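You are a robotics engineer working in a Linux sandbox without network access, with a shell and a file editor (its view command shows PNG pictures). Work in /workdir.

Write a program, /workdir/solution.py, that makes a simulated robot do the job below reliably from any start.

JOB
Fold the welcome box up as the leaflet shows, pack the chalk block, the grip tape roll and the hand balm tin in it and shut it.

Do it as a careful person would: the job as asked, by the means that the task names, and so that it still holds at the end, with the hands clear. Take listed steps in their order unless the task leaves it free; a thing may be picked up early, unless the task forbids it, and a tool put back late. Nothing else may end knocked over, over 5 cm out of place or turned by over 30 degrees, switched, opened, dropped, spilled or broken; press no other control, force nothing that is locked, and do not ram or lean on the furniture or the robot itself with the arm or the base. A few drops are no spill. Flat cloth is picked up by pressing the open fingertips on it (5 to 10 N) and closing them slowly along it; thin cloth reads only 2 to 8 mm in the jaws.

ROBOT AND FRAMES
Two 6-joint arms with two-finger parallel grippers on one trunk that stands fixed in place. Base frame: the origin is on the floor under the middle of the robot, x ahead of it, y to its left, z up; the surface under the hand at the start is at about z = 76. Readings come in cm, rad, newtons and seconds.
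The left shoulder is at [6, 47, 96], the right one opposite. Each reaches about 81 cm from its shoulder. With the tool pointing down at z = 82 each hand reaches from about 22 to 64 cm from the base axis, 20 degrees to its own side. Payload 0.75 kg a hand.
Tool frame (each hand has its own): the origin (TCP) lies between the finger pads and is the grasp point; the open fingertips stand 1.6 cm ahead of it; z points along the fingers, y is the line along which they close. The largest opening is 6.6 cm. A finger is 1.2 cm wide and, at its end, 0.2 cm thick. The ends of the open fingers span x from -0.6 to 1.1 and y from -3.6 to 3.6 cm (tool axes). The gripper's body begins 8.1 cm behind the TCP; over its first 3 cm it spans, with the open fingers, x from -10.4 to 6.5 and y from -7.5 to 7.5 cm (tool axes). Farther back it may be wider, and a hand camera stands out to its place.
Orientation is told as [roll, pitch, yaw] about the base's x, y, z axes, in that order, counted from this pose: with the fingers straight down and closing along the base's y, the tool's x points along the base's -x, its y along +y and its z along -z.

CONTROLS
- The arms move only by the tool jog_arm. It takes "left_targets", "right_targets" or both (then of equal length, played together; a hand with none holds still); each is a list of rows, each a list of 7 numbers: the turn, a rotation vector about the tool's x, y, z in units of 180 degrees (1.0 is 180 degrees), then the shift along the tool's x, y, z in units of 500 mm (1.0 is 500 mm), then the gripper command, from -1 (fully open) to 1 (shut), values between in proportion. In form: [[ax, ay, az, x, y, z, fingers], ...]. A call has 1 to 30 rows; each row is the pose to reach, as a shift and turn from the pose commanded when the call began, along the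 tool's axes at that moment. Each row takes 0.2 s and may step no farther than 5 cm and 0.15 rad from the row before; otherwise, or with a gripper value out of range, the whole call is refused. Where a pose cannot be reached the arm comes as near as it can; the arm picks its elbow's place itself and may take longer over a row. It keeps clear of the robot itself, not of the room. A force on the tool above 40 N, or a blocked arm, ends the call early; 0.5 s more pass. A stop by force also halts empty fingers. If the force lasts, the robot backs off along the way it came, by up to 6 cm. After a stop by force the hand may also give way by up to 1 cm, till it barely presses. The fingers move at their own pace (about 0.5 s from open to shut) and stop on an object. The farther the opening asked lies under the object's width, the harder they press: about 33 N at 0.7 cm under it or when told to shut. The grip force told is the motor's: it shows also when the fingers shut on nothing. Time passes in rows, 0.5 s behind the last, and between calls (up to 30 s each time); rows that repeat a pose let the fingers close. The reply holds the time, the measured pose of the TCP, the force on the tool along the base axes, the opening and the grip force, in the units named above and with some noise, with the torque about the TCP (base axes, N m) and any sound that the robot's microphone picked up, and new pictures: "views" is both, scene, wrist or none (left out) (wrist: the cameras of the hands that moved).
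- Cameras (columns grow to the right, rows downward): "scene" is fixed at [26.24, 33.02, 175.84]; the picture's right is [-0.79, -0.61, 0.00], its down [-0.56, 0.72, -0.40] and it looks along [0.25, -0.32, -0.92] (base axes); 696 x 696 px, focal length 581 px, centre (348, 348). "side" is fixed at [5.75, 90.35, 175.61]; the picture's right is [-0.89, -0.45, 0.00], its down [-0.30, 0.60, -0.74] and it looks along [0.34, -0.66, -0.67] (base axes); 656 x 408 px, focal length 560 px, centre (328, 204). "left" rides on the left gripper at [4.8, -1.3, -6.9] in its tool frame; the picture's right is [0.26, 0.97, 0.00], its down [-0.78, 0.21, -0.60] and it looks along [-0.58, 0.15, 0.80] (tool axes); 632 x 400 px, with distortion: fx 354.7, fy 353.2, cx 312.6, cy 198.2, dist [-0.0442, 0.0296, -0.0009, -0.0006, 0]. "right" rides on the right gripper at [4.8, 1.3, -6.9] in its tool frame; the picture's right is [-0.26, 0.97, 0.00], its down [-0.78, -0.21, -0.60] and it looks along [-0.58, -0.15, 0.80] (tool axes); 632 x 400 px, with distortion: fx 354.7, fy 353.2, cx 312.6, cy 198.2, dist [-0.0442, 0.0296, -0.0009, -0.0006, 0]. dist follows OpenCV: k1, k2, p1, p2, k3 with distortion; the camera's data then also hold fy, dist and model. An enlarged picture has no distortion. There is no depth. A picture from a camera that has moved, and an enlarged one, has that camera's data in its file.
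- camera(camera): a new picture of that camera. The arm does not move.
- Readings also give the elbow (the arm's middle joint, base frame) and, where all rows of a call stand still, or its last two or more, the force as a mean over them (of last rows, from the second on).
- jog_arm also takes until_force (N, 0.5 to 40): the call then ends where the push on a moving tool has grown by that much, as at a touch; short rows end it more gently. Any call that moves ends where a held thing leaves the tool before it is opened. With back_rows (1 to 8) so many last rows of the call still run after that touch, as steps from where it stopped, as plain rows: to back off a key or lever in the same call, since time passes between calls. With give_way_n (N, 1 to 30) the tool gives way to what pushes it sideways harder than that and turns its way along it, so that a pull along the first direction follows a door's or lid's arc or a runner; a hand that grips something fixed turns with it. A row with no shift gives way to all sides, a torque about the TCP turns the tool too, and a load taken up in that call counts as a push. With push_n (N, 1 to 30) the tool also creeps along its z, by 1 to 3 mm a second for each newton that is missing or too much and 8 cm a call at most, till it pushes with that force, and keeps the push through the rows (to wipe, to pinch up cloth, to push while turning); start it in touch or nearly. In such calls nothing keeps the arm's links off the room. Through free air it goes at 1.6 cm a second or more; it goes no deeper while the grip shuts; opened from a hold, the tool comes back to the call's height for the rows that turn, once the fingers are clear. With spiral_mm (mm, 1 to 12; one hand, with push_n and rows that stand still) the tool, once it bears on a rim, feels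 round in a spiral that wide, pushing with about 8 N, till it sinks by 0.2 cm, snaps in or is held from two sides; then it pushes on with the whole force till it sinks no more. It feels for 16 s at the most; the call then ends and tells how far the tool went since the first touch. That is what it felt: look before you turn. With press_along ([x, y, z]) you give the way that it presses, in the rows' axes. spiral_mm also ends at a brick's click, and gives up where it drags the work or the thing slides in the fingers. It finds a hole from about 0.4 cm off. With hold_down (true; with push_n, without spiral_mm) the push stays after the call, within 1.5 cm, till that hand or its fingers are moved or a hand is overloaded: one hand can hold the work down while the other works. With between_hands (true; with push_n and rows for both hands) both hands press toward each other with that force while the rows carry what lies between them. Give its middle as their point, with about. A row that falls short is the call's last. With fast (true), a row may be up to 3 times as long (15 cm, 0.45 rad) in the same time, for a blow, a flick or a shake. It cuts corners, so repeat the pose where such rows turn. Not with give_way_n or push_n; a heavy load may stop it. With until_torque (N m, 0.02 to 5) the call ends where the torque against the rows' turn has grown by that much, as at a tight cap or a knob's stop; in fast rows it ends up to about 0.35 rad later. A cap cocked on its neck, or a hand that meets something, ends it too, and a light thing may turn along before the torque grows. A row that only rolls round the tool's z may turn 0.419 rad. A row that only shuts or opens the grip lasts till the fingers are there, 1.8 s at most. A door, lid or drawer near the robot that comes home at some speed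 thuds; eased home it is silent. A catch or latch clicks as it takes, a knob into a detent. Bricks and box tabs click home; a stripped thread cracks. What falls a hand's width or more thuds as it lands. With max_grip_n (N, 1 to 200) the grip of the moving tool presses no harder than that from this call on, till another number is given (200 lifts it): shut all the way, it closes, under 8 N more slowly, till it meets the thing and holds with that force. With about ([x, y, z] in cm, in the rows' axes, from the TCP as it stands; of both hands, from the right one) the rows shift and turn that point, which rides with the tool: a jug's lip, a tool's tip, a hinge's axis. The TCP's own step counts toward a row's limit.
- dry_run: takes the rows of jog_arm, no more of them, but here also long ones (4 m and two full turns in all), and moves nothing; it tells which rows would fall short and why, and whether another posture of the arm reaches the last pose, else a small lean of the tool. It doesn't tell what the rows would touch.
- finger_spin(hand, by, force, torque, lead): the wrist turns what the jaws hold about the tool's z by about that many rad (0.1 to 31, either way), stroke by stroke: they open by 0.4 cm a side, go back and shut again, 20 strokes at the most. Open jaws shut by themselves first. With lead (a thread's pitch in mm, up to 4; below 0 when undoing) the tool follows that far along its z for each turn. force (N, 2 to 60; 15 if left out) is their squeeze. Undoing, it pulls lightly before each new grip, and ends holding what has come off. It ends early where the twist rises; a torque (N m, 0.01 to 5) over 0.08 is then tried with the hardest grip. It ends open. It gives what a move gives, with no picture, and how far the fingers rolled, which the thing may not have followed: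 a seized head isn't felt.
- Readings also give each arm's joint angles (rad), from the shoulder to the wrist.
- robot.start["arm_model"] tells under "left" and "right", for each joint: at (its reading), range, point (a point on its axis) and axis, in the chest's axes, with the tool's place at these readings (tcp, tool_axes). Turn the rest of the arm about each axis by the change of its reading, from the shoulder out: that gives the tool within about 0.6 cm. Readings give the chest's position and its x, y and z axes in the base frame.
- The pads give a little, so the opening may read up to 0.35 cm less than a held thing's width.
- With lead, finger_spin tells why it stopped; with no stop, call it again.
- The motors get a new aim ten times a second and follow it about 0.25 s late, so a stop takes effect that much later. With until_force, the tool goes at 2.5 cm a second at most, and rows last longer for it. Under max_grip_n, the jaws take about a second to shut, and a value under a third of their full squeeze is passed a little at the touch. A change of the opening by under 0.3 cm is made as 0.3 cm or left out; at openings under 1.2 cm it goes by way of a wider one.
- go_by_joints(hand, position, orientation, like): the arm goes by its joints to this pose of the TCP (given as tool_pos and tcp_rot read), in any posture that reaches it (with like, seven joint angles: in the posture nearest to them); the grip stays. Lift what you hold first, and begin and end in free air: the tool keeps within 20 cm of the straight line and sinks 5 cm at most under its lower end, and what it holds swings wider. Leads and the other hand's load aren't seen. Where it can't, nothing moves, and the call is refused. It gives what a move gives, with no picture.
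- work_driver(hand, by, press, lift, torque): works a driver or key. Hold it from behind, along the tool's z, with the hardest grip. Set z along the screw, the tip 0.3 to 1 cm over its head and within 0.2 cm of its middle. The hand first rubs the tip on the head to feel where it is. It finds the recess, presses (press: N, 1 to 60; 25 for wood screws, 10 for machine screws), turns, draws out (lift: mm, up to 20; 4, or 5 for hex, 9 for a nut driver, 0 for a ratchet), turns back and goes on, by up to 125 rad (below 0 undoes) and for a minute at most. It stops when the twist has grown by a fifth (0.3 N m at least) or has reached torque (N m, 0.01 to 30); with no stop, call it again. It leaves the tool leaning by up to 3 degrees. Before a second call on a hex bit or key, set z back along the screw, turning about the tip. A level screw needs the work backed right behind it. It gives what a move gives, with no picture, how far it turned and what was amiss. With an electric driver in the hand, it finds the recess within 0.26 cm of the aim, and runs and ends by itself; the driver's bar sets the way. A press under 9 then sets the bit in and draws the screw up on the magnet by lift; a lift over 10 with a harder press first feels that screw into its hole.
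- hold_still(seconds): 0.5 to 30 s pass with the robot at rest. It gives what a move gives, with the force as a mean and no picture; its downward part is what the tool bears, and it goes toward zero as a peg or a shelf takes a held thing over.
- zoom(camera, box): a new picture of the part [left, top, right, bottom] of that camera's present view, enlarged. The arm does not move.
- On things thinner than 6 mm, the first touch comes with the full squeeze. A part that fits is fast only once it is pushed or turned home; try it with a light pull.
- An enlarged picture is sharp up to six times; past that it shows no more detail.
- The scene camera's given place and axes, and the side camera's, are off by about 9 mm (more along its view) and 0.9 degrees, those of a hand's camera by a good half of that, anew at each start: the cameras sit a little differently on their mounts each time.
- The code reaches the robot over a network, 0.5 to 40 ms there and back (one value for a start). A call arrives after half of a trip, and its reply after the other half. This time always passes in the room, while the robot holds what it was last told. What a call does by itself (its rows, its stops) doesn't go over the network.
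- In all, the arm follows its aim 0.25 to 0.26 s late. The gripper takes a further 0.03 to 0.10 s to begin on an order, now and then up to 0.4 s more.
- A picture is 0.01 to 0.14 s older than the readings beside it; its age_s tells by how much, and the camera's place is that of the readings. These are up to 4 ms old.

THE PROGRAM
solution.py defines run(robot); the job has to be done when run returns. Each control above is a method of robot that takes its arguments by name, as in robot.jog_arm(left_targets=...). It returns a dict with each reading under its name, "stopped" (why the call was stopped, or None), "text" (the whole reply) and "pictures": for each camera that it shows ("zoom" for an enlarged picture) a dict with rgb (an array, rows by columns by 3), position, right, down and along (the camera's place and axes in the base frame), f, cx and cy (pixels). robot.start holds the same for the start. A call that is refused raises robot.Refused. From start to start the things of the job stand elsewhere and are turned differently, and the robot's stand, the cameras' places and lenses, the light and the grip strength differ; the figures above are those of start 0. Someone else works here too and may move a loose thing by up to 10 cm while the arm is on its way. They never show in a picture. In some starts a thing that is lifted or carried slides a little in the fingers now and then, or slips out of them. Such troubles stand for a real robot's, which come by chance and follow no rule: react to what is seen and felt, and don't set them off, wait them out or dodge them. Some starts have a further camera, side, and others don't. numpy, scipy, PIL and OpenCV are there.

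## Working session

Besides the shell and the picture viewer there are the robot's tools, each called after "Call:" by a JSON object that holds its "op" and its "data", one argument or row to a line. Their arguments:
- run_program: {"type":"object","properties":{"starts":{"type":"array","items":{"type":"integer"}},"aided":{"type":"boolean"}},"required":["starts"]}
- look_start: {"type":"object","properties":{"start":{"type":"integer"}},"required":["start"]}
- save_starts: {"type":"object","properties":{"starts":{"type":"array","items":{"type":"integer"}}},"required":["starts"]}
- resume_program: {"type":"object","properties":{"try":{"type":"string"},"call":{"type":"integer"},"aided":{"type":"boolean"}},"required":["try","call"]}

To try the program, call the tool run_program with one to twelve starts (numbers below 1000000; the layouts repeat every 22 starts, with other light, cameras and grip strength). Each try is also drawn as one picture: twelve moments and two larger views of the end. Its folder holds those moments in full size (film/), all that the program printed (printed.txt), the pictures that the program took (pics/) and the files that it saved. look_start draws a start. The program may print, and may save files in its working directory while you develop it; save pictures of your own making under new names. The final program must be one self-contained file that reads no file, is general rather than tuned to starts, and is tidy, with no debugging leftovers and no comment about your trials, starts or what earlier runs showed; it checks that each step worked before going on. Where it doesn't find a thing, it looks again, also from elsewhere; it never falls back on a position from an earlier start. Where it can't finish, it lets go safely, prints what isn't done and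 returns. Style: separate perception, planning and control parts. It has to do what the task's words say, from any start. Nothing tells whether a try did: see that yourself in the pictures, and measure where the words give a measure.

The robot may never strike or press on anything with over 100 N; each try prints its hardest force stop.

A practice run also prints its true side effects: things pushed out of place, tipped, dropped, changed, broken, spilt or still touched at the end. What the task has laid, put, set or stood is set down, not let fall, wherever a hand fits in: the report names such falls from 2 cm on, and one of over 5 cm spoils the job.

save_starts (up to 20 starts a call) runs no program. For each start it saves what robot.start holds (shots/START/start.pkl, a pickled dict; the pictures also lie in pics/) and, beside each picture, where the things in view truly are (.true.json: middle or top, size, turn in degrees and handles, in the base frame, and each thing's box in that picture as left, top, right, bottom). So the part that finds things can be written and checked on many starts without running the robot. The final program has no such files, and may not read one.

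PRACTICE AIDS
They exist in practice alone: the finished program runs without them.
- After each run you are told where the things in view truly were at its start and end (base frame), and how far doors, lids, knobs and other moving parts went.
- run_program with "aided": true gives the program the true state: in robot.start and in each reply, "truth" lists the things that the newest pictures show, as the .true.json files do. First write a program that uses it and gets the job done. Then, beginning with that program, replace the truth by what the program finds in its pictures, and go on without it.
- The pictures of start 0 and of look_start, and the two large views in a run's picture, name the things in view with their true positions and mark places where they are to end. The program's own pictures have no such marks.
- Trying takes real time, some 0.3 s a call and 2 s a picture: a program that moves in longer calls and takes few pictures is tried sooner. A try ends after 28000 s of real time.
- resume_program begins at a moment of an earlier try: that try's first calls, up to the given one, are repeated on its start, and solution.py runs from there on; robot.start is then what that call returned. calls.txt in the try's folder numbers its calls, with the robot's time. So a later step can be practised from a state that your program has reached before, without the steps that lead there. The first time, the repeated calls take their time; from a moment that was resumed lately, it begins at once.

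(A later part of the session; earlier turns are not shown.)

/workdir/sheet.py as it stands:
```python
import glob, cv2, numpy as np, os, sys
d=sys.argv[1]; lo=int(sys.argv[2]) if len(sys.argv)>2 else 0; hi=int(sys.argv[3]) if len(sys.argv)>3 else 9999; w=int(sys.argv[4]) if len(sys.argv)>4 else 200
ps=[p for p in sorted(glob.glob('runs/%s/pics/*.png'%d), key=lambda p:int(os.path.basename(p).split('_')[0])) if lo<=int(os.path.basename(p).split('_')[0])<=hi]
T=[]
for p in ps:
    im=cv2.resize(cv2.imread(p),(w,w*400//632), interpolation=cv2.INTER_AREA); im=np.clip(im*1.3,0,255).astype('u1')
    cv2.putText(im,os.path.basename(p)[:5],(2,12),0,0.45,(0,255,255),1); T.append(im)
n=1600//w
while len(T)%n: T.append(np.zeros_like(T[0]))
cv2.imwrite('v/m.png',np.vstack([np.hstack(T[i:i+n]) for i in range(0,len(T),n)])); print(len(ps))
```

```bash
cd /workdir && cat b_see.py
```

```text
# ----------------------------------------------------------------------------------------------
# Perception
# ----------------------------------------------------------------------------------------------

BLUE = 0.16


def sample(image, pixels, outside=0):
    return cv2.remap(image, pixels[..., 0].astype('f4'), pixels[..., 1].astype('f4'), cv2.INTER_LINEAR,
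                     borderMode=cv2.BORDER_CONSTANT, borderValue=outside)


def fill(mask, corners):
    cv2.fillPoly(mask, [np.round(np.asarray(corners) * 16).astype(np.int32)], 1, shift=4)
    return mask


class View:
    """A picture freed of distortion, with its blueness: blue less red, as it is and as a share of the two."""

    def __init__(self, picture):
        self.focal = np.array([picture['f'], picture.get('fy', picture['f'])])
        self.centre = np.array([picture['cx'], picture['cy']])
        self.given = picture_pose(picture)
        lens = np.vstack([np.c_[np.diag(self.focal), self.centre], [0, 0, 1]]), np.array(picture.get('dist', [0.0] * 5))
        self.rgb = cv2.undistort(picture['rgb'], *lens)
        self.hidden = (cv2.undistort(np.full(self.rgb.shape[:2], 255, np.uint8), *lens) < 250).astype(np.uint8)
        smooth = cv2.GaussianBlur(self.rgb.astype('f4'), (0, 0), 0.7)
        self.excess = smooth[..., 2] - smooth[..., 0]
        self.blue = self.excess / (smooth[..., 2] + smooth[..., 0] + 12)
        rows, columns = np.indices(self.hidden.shape)
        self.rays = np.dstack([(np.dstack([columns, rows]) - self.centre) / self.focal, np.ones(rows.shape)])

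    def project(self, pose, points):
        local = (points - pose[0]) @ pose[1]
        return local[..., :2] / np.maximum(local[..., 2:], 0.1) * self.focal + self.centre

    def hide_fingers(self, pose, tool, opening):
        mask = np.zeros_like(self.hidden)
        corners = [(-0.35, 0, 1.65), (0.9, 0, 1.65), (-0.35, 0.25, 1.65), (0.9, 0.25, 1.65),
                   (-1.6, 0, -5.8), (2.2, 0, -5.8), (-1.6, 3.2, -5.8), (2.2, 3.2, -5.8)]
        for side in (-1, 1):
            points = np.array([(x, side * (opening / 2 + y), z) for x, y, z in corners]) @ tool[1].T + tool[0]
            fill(mask, cv2.convexHull(self.project(pose, points).astype('f4')))
        self.hidden |= cv2.dilate(mask, np.ones((9, 9), np.uint8))


def borders(name):
    """A panel's borders: the two ends, the way out of the panel, and whether the card is cut there."""
    outline = np.array(PANELS[name][3], float)
    creases = [PANELS[flap][1:3] for flap in FLAPS if name in (flap, PANELS[flap][0])]
    for a, b in zip(outline, np.roll(outline, -1, 0)):
        middle, way = (a + b) / 2, unit([b[1] - a[1], a[0] - b[0]])
        way = -way if within(outline, middle[None] + 0.02 * way)[0] else way
        yield a, b, way, not any(abs(way @ out) > 0.99 and abs((middle - at) @ out) < 0.1 for at, out in creases)


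def facets(name):
    """A panel's surfaces: corners, normal, and whether it is printed blue."""
    outline = PANELS[name][3]
    faces = [([(x, y, z) for x, y in outline], (0, 0, up), True) for z, up in ((0, -1), (CARD, 1))]
    faces += [([(*a, 0), (*b, 0), (*b, CARD), (*a, CARD)], (*way, 0), not cut) for a, b, way, cut in borders(name)]
    return [(np.array(corners, float), np.array(normal, float), printed) for corners, normal, printed in faces]


def border_points(name, step=0.4):
    """Rows of x, y, the way out of the panel, and whether the card is cut there."""
    rows = []
    for a, b, way, cut in borders(name):
        count = int((norm(b - a) - 0.4) / step) + 1 if norm(b - a) > 0.6 else 0
        rows += [(*((a + b) / 2 + unit(b - a) * step * (i - (count - 1) / 2)), *way, cut) for i in range(count)]
    return np.array(rows)


FACETS = {name: facets(name) for name in PANELS}
BORDER_POINTS = {name: border_points(name) for name in PANELS}


def in_front(corners, nearest=1.0):
    """The part of a polygon, given in a camera's frame, that lies before the camera."""
    kept = []
    for a, b in zip(corners, np.roll(corners, -1, 0)):
        if a[2] >= nearest:
            kept.append(a)
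        if (a[2] >= nearest) != (b[2] >= nearest):
            kept.append(a + (b - a) * (nearest - a[2]) / (b[2] - a[2]))
    return np.array(kept)


def paint(view, pose, box, names, canvas=None):
    """Draws panels over a canvas that holds, for each pixel, one over its depth and whether it is blue."""
    nearness, blue = [layer.copy() for layer in canvas] if canvas else np.zeros((2, *view.hidden.shape), 'f4')
    size = np.array(view.hidden.shape[::-1])
    for name in names:
        axes, shift = box.placing(name)
        axes, shift = pose[1].T @ axes, (shift - pose[0]) @ pose[1]
        for corners, normal, printed in FACETS[name]:
            corners, normal = corners @ axes.T + shift, axes @ normal
            offset = corners[0] @ normal
            corners = in_front(corners) if corners[:, 2].min() < 1 else corners
            if offset > -1e-3 or len(corners) < 3:
                continue
            pixels = corners[:, :2] / corners[:, 2:] * view.focal + view.centre
            low, high = np.clip([pixels.min(0), pixels.max(0) + 2], 0, size).astype(int)
            if (high > low).all():
                part = slice(low[1], high[1]), slice(low[0], high[0])
                near = np.clip(view.rays[part] @ normal / offset, 1 / corners[:, 2].max(), 1 / corners[:, 2].min())
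                drawn = (fill(np.zeros(near.shape, np.uint8), pixels - low) > 0) & (near > nearness[part])
                nearness[part][drawn], blue[part][drawn] = near[drawn], printed
    return nearness, blue


class Outline:
    """The points of the box's borders at which a camera should see blue end."""

    def __init__(self, view, pose, box, names):
        owners, flat, ways, senses = [], [], [], []
        for name in names:
            points, way, cut = np.split(BORDER_POINTS[name], [2, 4], 1)
            axes, shift = box.placing(name)
            eye = (pose[0] - shift) @ axes
            cut, end_shows, near = cut[:, 0] > 0, ((eye[:2] - points) * way).sum(1) > 0, CARD * (eye[2] > CARD / 2)
            for chosen, level, sense in ((cut | ~end_shows, near, 1), (~cut & end_shows, CARD - near, 1),
                                         (cut & end_shows, CARD - near, -1)):
                owners += [name] * chosen.sum()
                senses += [sense * (1 if near else -1)] * chosen.sum()
                flat.append(np.c_[points[chosen], np.full(chosen.sum(), level)])
                ways.append(np.c_[way[chosen], np.zeros(chosen.sum())])
        self.names, self.flat = np.array(owners), np.vstack(flat)
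        self.alongs = np.cross(np.vstack(ways), UP) * np.array(senses)[:, None]
        points, pixels, normals = self.drawn(view, pose, box)
        nearness, blue = paint(view, pose, box, PANELS)
        track = pixels[:, None] + np.array([-3.5, -1.8, 1.6, 2.4])[:, None] * normals[:, None]
        blue, depth = sample(blue, track), (points - pose[0]) @ pose[1][:, 2]
        keep = ((blue[:, :2] > 0.6).all(1) & (blue[:, 2:] < 0.4).all(1) & (depth > 3)
                & (sample(nearness, pixels[:, None])[:, 0] * (depth - 0.6) < 1))
        self.names, self.flat, self.alongs = self.names[keep], self.flat[keep], self.alongs[keep]

    def drawn(self, view, pose, box):
        """The points, their pixels and the ways in the picture in which the blue ends."""
        points, alongs = np.zeros_like(self.flat), np.zeros_like(self.flat)
        for name in set(self.names):
            mine, (axes, shift) = self.names == name, box.placing(name)
            points[mine], alongs[mine] = self.flat[mine] @ axes.T + shift, self.alongs[mine] @ axes.T
        pixels = view.project(pose, points)
        along = view.project(pose, points + 0.02 * alongs) - pixels
        return points, pixels, np.c_[along[:, 1], -along[:, 0]] / (np.linalg.norm(along, axis=1, keepdims=True) + 1e-9)


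def blue_ends(view, pixels, normals, radii):
    """How far along its normal from each pixel the blue ends, and whether it does within the radius."""
    steps = np.arange(-math.ceil(radii.max()) - 3, math.ceil(radii.max()) + 3.1, 0.5)
    track = pixels[:, None] + steps[None, :, None] * normals[:, None]
    excess, share, blocked = sample(view.excess, track), sample(view.blue, track), sample(view.hidden, track, 1) > 0
    fall, places = excess[:, 4:-8] - excess[:, 8:-4], steps[6:-6]
    likely = ((share[:, :-12] > BLUE) & (share[:, 10:-2] < 0.08) & ~blocked[:, :-12] & ~blocked[:, 12:]
              & (np.abs(places) <= radii[:, None]) & (fall > 3))
    strength = fall / np.maximum(excess[:, :-12] - excess[:, 10:-2], 6)
    score = likely * np.minimum(strength, 1) * np.exp(-(places / radii[:, None]) ** 2)
    rows, best = np.arange(len(pixels))[:, None], score.argmax(1)[:, None]
    near = np.clip(best + np.arange(-5, 6), 0, len(places) - 1)
    weights = np.maximum(fall[rows, near] - 0.5 * fall[rows, near].max(1, keepdims=True), 0) + 1e-6
    return (places[near] * weights).sum(1) / weights.sum(1), score.max(1) > 0


def likeliest_bend(view, pose, box, choices):
    """Of several settings of the same creases, the one whose drawing is most like the picture."""
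    moving = carried_by(choices[0])
    evidence = np.clip((view.blue - 0.08) / 0.1, -1, 1) * (1 - view.hidden)
    rest = paint(view, pose, box, [name for name in PANELS if name not in moving])
    return max(choices, key=lambda angles: (paint(view, pose, box.bent(angles), moving, rest)[1] * evidence).sum())


class TableMap:
    """A picture laid onto the table top as a grid."""

    CELL, CORNER, SHAPE = 0.5, np.array([10.0, -45.0]), (170, 250)
    PLACES = np.stack(np.indices(SHAPE), -1) * CELL + CORNER

    def __init__(self, view, pose, height=TABLE):
        self.eye = pose[0]
        pixels = view.project(pose, np.dstack([self.PLACES, np.full(self.SHAPE, height)]))
        self.rgb, self.seen = sample(view.rgb, pixels).astype('f4'), sample(view.hidden, pixels, 1) == 0
        self.blue = sample(view.blue, pixels) * self.seen

    @classmethod
    def stamp(cls, box, eye=None):
        """The cells round a box's origin that it covers, from above or as seen from an eye."""
        shape = np.zeros((131, 131), np.uint8)
        for name, (_, _, _, outline) in PANELS.items():
            corners = np.array([box.on(name, x, y) for x, y in outline])
            if eye is not None:
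                corners = eye + (corners - eye) * (eye[2] - TABLE) / np.maximum(eye[2] - corners[:, 2:], 2)
            fill(shape, ((corners - box.origin)[:, :2] / cls.CELL + 65)[:, ::-1])
        return shape

    def clutter(self, box):
        """From 0 to 1, how unlike the table round the box each cell looks."""
        tint = cv2.GaussianBlur(np.log(self.rgb + 8), (0, 0), 1)
        tint = np.dstack([tint[..., 0] - tint[..., 1], tint[..., 2] - tint[..., 1], 0.08 * tint[..., 1]])
        away = np.linalg.norm(self.PLACES - box.origin[:2], axis=2)
        card = cv2.dilate(((self.blue > BLUE) & (away < 33)).astype(np.uint8), np.ones((7, 7), np.uint8)) > 0
        unlike = np.linalg.norm(tint - np.median(tint[self.seen & ~card & (away < 22)], 0), axis=2)
        return np.where(self.seen, np.clip(unlike / 0.04 - 1, 0, 1) * ~card, 0.2).astype('f4')

    def find(self, box, turns, spread=np.inf):
        """The box, turned by one of these angles and shifted by about so much, that best explains the blue."""
        evidence = (self.blue > BLUE).astype('f4') - (self.blue < -0.06)
        strayed = 10 * (np.linalg.norm(self.PLACES - box.origin[:2], axis=2) / spread) ** 2
        best = -np.inf, box
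        for yaw in box.yaw + np.asarray(turns):
            shape = self.stamp(box.moved(*box.origin[:2], yaw), self.eye)
            rim = cv2.dilate(shape, np.ones((7, 7), np.uint8)) - shape
            score = cv2.filter2D(evidence, -1, shape.astype('f4') - rim, borderType=cv2.BORDER_CONSTANT) - strayed
            cell = np.unravel_index(score.argmax(), score.shape)
            if score[cell] > best[0]:
                best = score[cell], box.moved(*self.PLACES[cell], yaw)
        return best[1]


def ramp(values, low, high):
    return np.clip((values - low) / (high - low), 0, 1).astype('f4')


def ring(inner, outer):
    """Weights that take the mean of the table's cells between two radii."""
    away = np.hypot(*(np.indices((25, 25)) - 12)) * TableMap.CELL
    cells = ((away >= inner) & (away <= outer)).astype('f4')
    return cells / cells.sum()


class GoodsFinder:
    """Finds the goods in a picture by their colours, which it measures against the wood of the table, and by their edges."""

    RIMS = {CHALK: ((1, 0), (1, 1)), ROLL: ((1, 0), (1, 1), (0.55, 1)), TIN: ((0.96, 0), (1, 0.55), (0.97, 1), (0.84, 1))}

    def __init__(self, view, pose):
        self.view, self.pose = view, pose
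        self.cells = view.project(pose, np.dstack([TableMap.PLACES, np.full(TableMap.SHAPE, TABLE + 3)]))
        smooth = cv2.GaussianBlur(view.rgb.astype('f4'), (0, 0), 0.8)
        logs, self.tones = np.log(smooth + 6), np.log(smooth + 25)
        tint = np.dstack([logs[..., 0] - logs[..., 1], logs[..., 1] - logs[..., 2], logs[..., 1]])
        table = sample(tint, self.cells)[np.linalg.norm(TableMap.PLACES - (42, 0), axis=2) < 28]
        wood = table[(table[:, 0] > 0.02) & (table[:, 0] < 0.3) & (table[:, 1] > 0.12) & (table[:, 2] > 4.4)]
        usual = np.percentile(wood, 30, axis=0) if len(wood) > 30 else (0.11, 0.23, 5.0)
        red, yellow, light = np.moveaxis(tint - usual, 2, 0)
        self.shown = 1 - view.hidden.astype('f4')
        crimson = ramp(red - 0.8 * yellow, 0.15, 0.3) * ramp(red, 0.08, 0.16) * self.shown
        other = self.shown - crimson
        grey = ramp(yellow, -0.05, -0.12) * ramp(view.blue, BLUE + 0.02, BLUE - 0.06) * other
        black = ramp(light + np.clip(4 * yellow + 0.5, 0, 0.4), -0.5, -0.8) * ramp(view.blue, BLUE + 0.1, BLUE) * other
        self.marks = {CHALK: grey * (1 - black) / 0.6, ROLL: black / 0.8, TIN: crimson / 0.7}
        self.bodies = {CHALK: grey, ROLL: black, TIN: np.maximum(crimson, 0.6 * grey * (1 - black))}

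    def spots(self, colours, near, spread, barred):
        """Where these colours stand out from what is round them, the likeliest first, but not at the barred places."""
        marks = sample(colours, self.cells)
        score = np.minimum(cv2.filter2D(marks, -1, ring(0, 2.1)), 1.1) - 2 * cv2.filter2D(marks, -1, ring(4.2, 5.7))
        score -= 0.3 * (np.linalg.norm(TableMap.PLACES - near[:2], axis=2) / spread) ** 4
        peaks = (score > 0.25) & (score == cv2.dilate(score, np.ones((11, 11), np.uint8)))
        for place in barred:
            peaks &= np.linalg.norm(TableMap.PLACES - place[:2], axis=2) > 2.8
        return TableMap.PLACES[peaks][np.argsort(-score[peaks])[:3]]

    def silhouette(self, corners, grown=0.0):
        corners = corners + grown / 2.3 * (corners - corners.mean(0)) * (1, 1, 0)
        return cv2.convexHull(self.view.project(self.pose, corners).astype('f4'))[:, 0]

    def under(self, hull, image):
        """The sum of an image's values under a silhouette."""
        low, high = np.clip([hull.min(0), hull.max(0) + 2], 0, image.shape[::-1]).astype(int)
        part = image[low[1]:high[1], low[0]:high[0]]
        return part[fill(np.zeros(part.shape, np.uint8), hull - low) > 0].sum() if part.size else 0.0

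    def fitted(self, good, evidence):
        """How much evidence the good and its top cover once it is shifted and turned for the most, and that good."""
        def covered(corners):
            foot, top = corners.reshape(2, -1, 3)
            upper = np.r_[top, (foot + top) / 2] if good.on_rim else top
            return sum(self.under(self.silhouette(part), evidence) for part in (corners, upper))

        best = covered(good.corners)
        ways = [(x, y, 0) for x in (-1, 0, 1) for y in (-1, 0, 1) if x or y] + [(0, 0, 20), (0, 0, -20)] * (not good.round)
        for step in (0.5, 0.5, 0.5, 0.25, 0.25, 0.12, 0.12, 0.06):
            for x, y, yaw in step * np.array(ways):
                other = good.moved((x, y, 0), yaw)
                merit = covered(other.corners)
                if merit > best:
                    best, good = merit, other
        return best, good

    def rims(self, good):
        """Points on those of the good's rims that the camera sees, and their normals in the picture."""
        foot, top = good.corners.reshape(2, -1, 3)
        facing = (self.pose[0] - top[0]) @ (top[0] - foot[0]) > 0
        shares = (0.5,) if len(foot) > 4 else np.linspace(0.1, 0.9, 6)
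        points, alongs = [], []
        for size, level in self.RIMS[good.name]:
            loop = foot.mean(0) + size * (foot - foot.mean(0)) + level * (top - foot)
            for a, b in zip(loop, np.roll(loop, -1, 0)):
                if level == facing or (size > 0.9 and ((a + b) / 2 - loop.mean(0)) @ (self.pose[0] - a) > 0):
                    points += [a + share * (b - a) for share in shares]
                    alongs += [np.subtract(*self.view.project(self.pose, np.array([a, b])))] * len(shares)
        return np.array(points), np.array([unit([y, -x]) for x, y in alongs])

    def sharpened(self, good):
        """How sharp the picture's edges are under the good's rims once it is shifted and turned for the most, and that good."""
        shifts = np.c_[(np.indices((51, 51)).reshape(2, -1).T - 25) * 0.08, np.zeros(51 * 51)]
        best = -np.inf, good
        for yaw in (0,) if good.round else np.arange(-15, 16, 2.5):
            points, normals = self.rims(good.moved(0, yaw))
            pixels = self.view.project(self.pose, points + shifts[:, None])
            steps = np.linalg.norm(sample(self.tones, pixels + 1.3 * normals) - sample(self.tones, pixels - 1.3 * normals), axis=2)
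            merits = (steps / (steps + 0.4) * sample(self.shown, pixels)).mean(1) - 0.02 * np.square(shifts).sum(1)
            if merits.max() > best[0]:
                best = merits.max(), good.moved(shifts[merits.argmax()], yaw)
        return best

    def plausible(self, good):
        """Whether the good's silhouette is in view, filled by its colours, and not part of a larger patch of them."""
        body, hull, wider = self.bodies[good.name], self.silhouette(good.corners), self.silhouette(good.corners, 1.2)
        size, rim = cv2.contourArea(hull), cv2.contourArea(wider) - cv2.contourArea(hull)
        return (self.under(hull, self.shown) > 0.75 * size and self.under(hull, body) > 0.35 * size
                and self.under(wider, body) - self.under(hull, body) < 0.3 * rim)

    def find(self, name, near, spread, barred=(), fallen=False):
        """The good, sought within about the spread of a place and standing at its level, or None. A round one that has
        fallen may stand on its rim, and the tin may show its grey bottom."""
        colours = np.maximum(self.marks[name], self.marks[CHALK] * (fallen and name == TIN))
        evidence = 2 * self.bodies[name] - self.shown
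        stances = {0: range(0, 180, 45) if name == CHALK else (0,)}
        if fallen and name != CHALK:
            stances.update({90: range(0, 360, 45), 180: (0,)})
        for spot in self.spots(colours, near, spread, barred):
            sight, found = np.append(spot, TABLE + 3) - self.pose[0], []
            middle = self.pose[0] + sight * (near[2] + 1.8 - self.pose[0][2]) / sight[2]
            for tumble, yaws in stances.items():
                fits = [self.fitted(Good(name, *middle[:2], near[2], yaw, tumble), evidence) for yaw in yaws]
                sharpness, good = self.sharpened(max(fits, key=lambda fit: fit[0])[1])
                found += [(sharpness, good)] * bool(sharpness > (0.28 if fallen else 0.33) and self.plausible(good))
            if found:
                return max(found, key=lambda fit: fit[0])[1]
        return None


class Tracker:
    """One estimate, with its covariance, of the cameras' and the arms' errors and of the box."""

    PARTS = {'left': slice(0, 18), 'right': slice(18, 36), 'scene': slice(36, 42)}
    POSE, ANGLES, SIZE = slice(42, 45), slice(45, 45 + len(FLAPS)), 45 + len(FLAPS)

    def __init__(self, models, box):
        self.models = models
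        joints, mount = [0.03, 0.02, 0.02, 0.06, 0.04, 0.04], [0.45] * 3 + [0.007] * 3
        spread = (joints + [0.01, 0.01, 0.3, 0.005, 0.005, 1e-4] + mount + joints + [0.5, 0.5, 0.3, 0.005, 0.005, 0.01]
                  + mount + [0.9] * 3 + [0.015] * 3 + [2.0, 2.0, 4.0] + [0.05] * len(FLAPS))
        self.state, self.cover = self.holding(np.zeros(self.SIZE), box), np.diag(np.square(spread))
        self.support, self.strayed, self.loose, self.locked = {}, 0.0, [], ()

    @property
    def box(self):
        return self.box_of(self.state)

    def box_of(self, state):
        return Box(*state[self.POSE], dict(zip(FLAPS, state[self.ANGLES])))

    def holding(self, state, box):
        return np.r_[state[:self.POSE.start], box.origin[:2], box.yaw, [box.angles[name] for name in FLAPS]]

    def doubt(self, name):
        i = self.ANGLES.start + FLAPS.index(name)
        return math.sqrt(self.cover[i, i])

    def expect(self, box, shift=0.0, loose=(), stirred=0.0):
        """The box should now be like this, give or take a shift and a little at each crease. Each loose entry
        names creases that bend together, and the least and the most that they may stand at."""
        self.state, self.strayed = self.holding(self.state, box), math.hypot(self.strayed, shift)
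        self.loose += [entry for entry in loose if entry not in self.loose]
        unknown = [name for names, _, _ in loose for name in names]
        more = [10 if name in unknown else 0 if name in self.locked else stirred if box.angles[name] > 3 else stirred / 5
                for name in FLAPS]
        self.cover += np.diag(np.square([0.0] * self.POSE.start + [shift, shift, 3 * shift] + more))

    def lock(self, angles):
        """These creases are held fast from now on."""
        self.state, self.locked = self.holding(self.state, self.box.bent(angles)), tuple(angles)
        self.loose = [entry for entry in self.loose if entry[0][0] not in angles]
        for name in angles:
            i = self.ANGLES.start + FLAPS.index(name)
            self.cover[i], self.cover[:, i], self.cover[i, i] = 0, 0, 0.5 ** 2

    def view_of(self, camera, picture, reply=None):
        """A picture, ready for use, with the joints at which a hand's camera took it."""
        view = View(picture)
        view.camera, view.joints = camera, None
        if camera in self.models:
            view.joints = self.models[camera].picture_joints(picture, reply)
            view.hide_fingers(self.pose_of(view), self.models[camera].tool(view.joints), reply[camera + '_grip_width'])
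        return view

    def pose_of(self, view, state=None):
        """Where the camera truly stood; a longer state ends with a wobble of this one picture."""
        state = self.state if state is None else state
        error = state[self.PARTS[view.camera]]
        if view.joints is None:
            place, axes = view.given[0] + error[:3], turn(error[3:]) @ view.given[1]
        else:
            place, axes = self.models[view.camera].camera(view.joints, error)
        wobble = state[self.SIZE:] if len(state) > self.SIZE else np.zeros(6)
        return place + wobble[:3], turn(wobble[3:]) @ axes

    def slopes(self, view, state, names, points, normals):
        """How far each point moves along its normal in the picture for a change of each part of the state."""
        box, pose = self.box_of(state), self.pose_of(view, state)
        local = (points - pose[0]) @ pose[1]
        depth = np.maximum(local[:, 2:], 0.1)
        pull = np.c_[normals, -(normals * local[:, :2]).sum(1, keepdims=True) / depth] * view.focal[0] / depth
        pull = pull @ pose[1].T
        by_camera = -np.c_[pull, np.cross(points - pose[0], pull)]
        slopes = np.zeros((len(points), self.SIZE + 6))
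        slopes[:, self.SIZE:] = by_camera
        for i in range(self.PARTS[view.camera].start, self.PARTS[view.camera].stop):
            place, axes = self.pose_of(view, state + 1e-4 * (np.arange(len(state)) == i))
            small = axes @ pose[1].T
            slopes[:, i] = by_camera @ np.r_[place - pose[0], small[2, 1], small[0, 2], small[1, 0]] / 1e-4
        slopes[:, self.POSE] = np.c_[pull[:, :2], np.radians(np.cross(points - box.origin, pull)[:, 2])]
        for i, flap in enumerate(FLAPS, self.ANGLES.start):
            carried = np.isin(names, carried_by([flap]))
            pivot, axis, _ = box.crease(flap)
            slopes[carried, i] = np.radians(np.cross(points[carried] - pivot, pull[carried]) @ axis)
        return slopes

    def fit(self, view, guess, names, radii):
        """Draws the estimate, from a guess, onto these panels' borders, seeking them within ever fewer pixels."""
        prior, state = np.r_[guess[:self.SIZE], np.zeros(6)], np.r_[guess, np.zeros(6)][:self.SIZE + 6]
        prior[:self.POSE.start] = self.state[:self.POSE.start]
        cover = np.diag(np.r_[np.zeros(self.SIZE), [0.03 ** 2] * 3, [0.0015 ** 2] * 3])
        cover[:self.SIZE, :self.SIZE] = self.cover
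        known = np.linalg.inv(cover)
        for i, widest in enumerate(radii):
            pose, box = self.pose_of(view, state), self.box_of(state)
            if i % 2 == 0:
                outline = Outline(view, pose, box, names)
            if not len(outline.names):
                return state, self.cover, {}
            points, pixels, normals = outline.drawn(view, pose, box)
            slopes = self.slopes(view, state, outline.names, points, normals)
            radius = np.minimum(3 + 3 * np.sqrt(((slopes @ cover) * slopes).sum(1)), widest)
            offsets, found = blue_ends(view, pixels, normals, radius)
            scale, change = np.maximum(radius / 5, 0.7), np.zeros(len(state))
            for _ in range(5):
                weights = found / (4 * (scale ** 2 + (offsets - slopes @ change) ** 2))
                system = known + slopes.T @ (slopes * weights[:, None])
                change = np.linalg.solve(system, slopes.T @ (weights * offsets) - known @ (state - prior))
            state = state + change
        shown = (sample(view.hidden, np.stack([pixels - 4 * normals, pixels + 4 * normals], 1), 1) == 0).all(1)
        met = shown & found & (np.abs(offsets - slopes @ change) < 1.5)
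        self.drawing = pixels, shown, met
        return state, np.linalg.inv(system)[:self.SIZE, :self.SIZE], {
            name: np.array([met[outline.names == name].sum(), shown[outline.names == name].sum()]) for name in PANELS}

    def observe(self, view):
        """Takes a picture in if the estimate can be made to explain it, and tells whether. Loose creases that it
        doesn't show stay loose."""
        guess, radii = self.state, (45, 32, 22, 14, 9, 6, 4, 3)
        if self.strayed > 0.7:
            turns = np.arange(-1, 1.01, 0.1) * 9 * self.strayed
            guess = self.holding(guess, TableMap(view, self.pose_of(view)).find(self.box, turns, self.strayed))
        if self.loose:
            moving = carried_by([name for names, _, _ in self.loose for name in names])
            guess, radii = self.fit(view, guess, [name for name in PANELS if name not in moving], radii)[0], radii[4:]
            ranges = [np.arange(least, most + 1, 2.5 * len(self.loose) / len(names)) for names, least, most in self.loose]
            choices = [{name: angle for (names, _, _), angle in zip(self.loose, angles) for name in names}
                       for angles in itertools.product(*ranges)]
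            box = self.box_of(guess)
            guess[:self.SIZE] = self.holding(guess, box.bent(likeliest_bend(view, self.pose_of(view, guess), box, choices)))
        state, cover, self.support = self.fit(view, guess, list(PANELS), radii)
        if not self.borne_out(PANELS, 30) or not all(self.borne_out(carried_by(names), 0) for names, _, _ in self.loose):
            return False
        self.loose = [entry for entry in self.loose if not self.borne_out(carried_by(entry[0]), 6)]
        self.state, self.cover, self.strayed = state[:self.SIZE], cover, 0.0
        self.expect(self.box, loose=self.loose)
        for hand, model in self.models.items():
            model.error = self.state[self.PARTS[hand]].copy()
        return True

    def borne_out(self, names, least, share=0.55):
        """Whether the last picture showed so many points, and such a share, of these panels' borders where the estimate
        has them."""
        met, shown = sum((self.support.get(name, 0) for name in names), np.zeros(2))
        return met >= max(least, share * shown)
```

```bash
cd /workdir && python3 sheet.py 100_start119 0 160 320; sed -n 120,152p runs/100_start119/calls.txt | cut -c1-260
```

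```text
26
120 316.5 s jog_arm
121 319.1 s go_by_joints
122 319.1 s camera
123 325.9 s jog_arm
124 331.0 s jog_arm
125 331.0 s camera
126 332.5 s jog_arm
127 334.0 s jog_arm
128 340.2 s jog_arm
129 340.2 s camera
130 344.7 s jog_arm
131 344.7 s camera
132 351.5 s jog_arm
133 352.2 s jog_arm
134 352.2 s camera
135 353.9 s jog_arm
136 356.2 s go_by_joints
137 356.2 s camera
138 363.0 s jog_arm
139 364.1 s jog_arm
140 364.1 s camera
141 367.3 s jog_arm
142 367.3 s camera
143 371.8 s jog_arm
144 371.9 s camera
145 378.5 s jog_arm
146 379.8 s jog_arm
147 379.8 s camera
148 381.3 s jog_arm
149 382.8 s jog_arm
150 388.9 s jog_arm
151 388.9 s camera
152 393.4 s jog_arm
```

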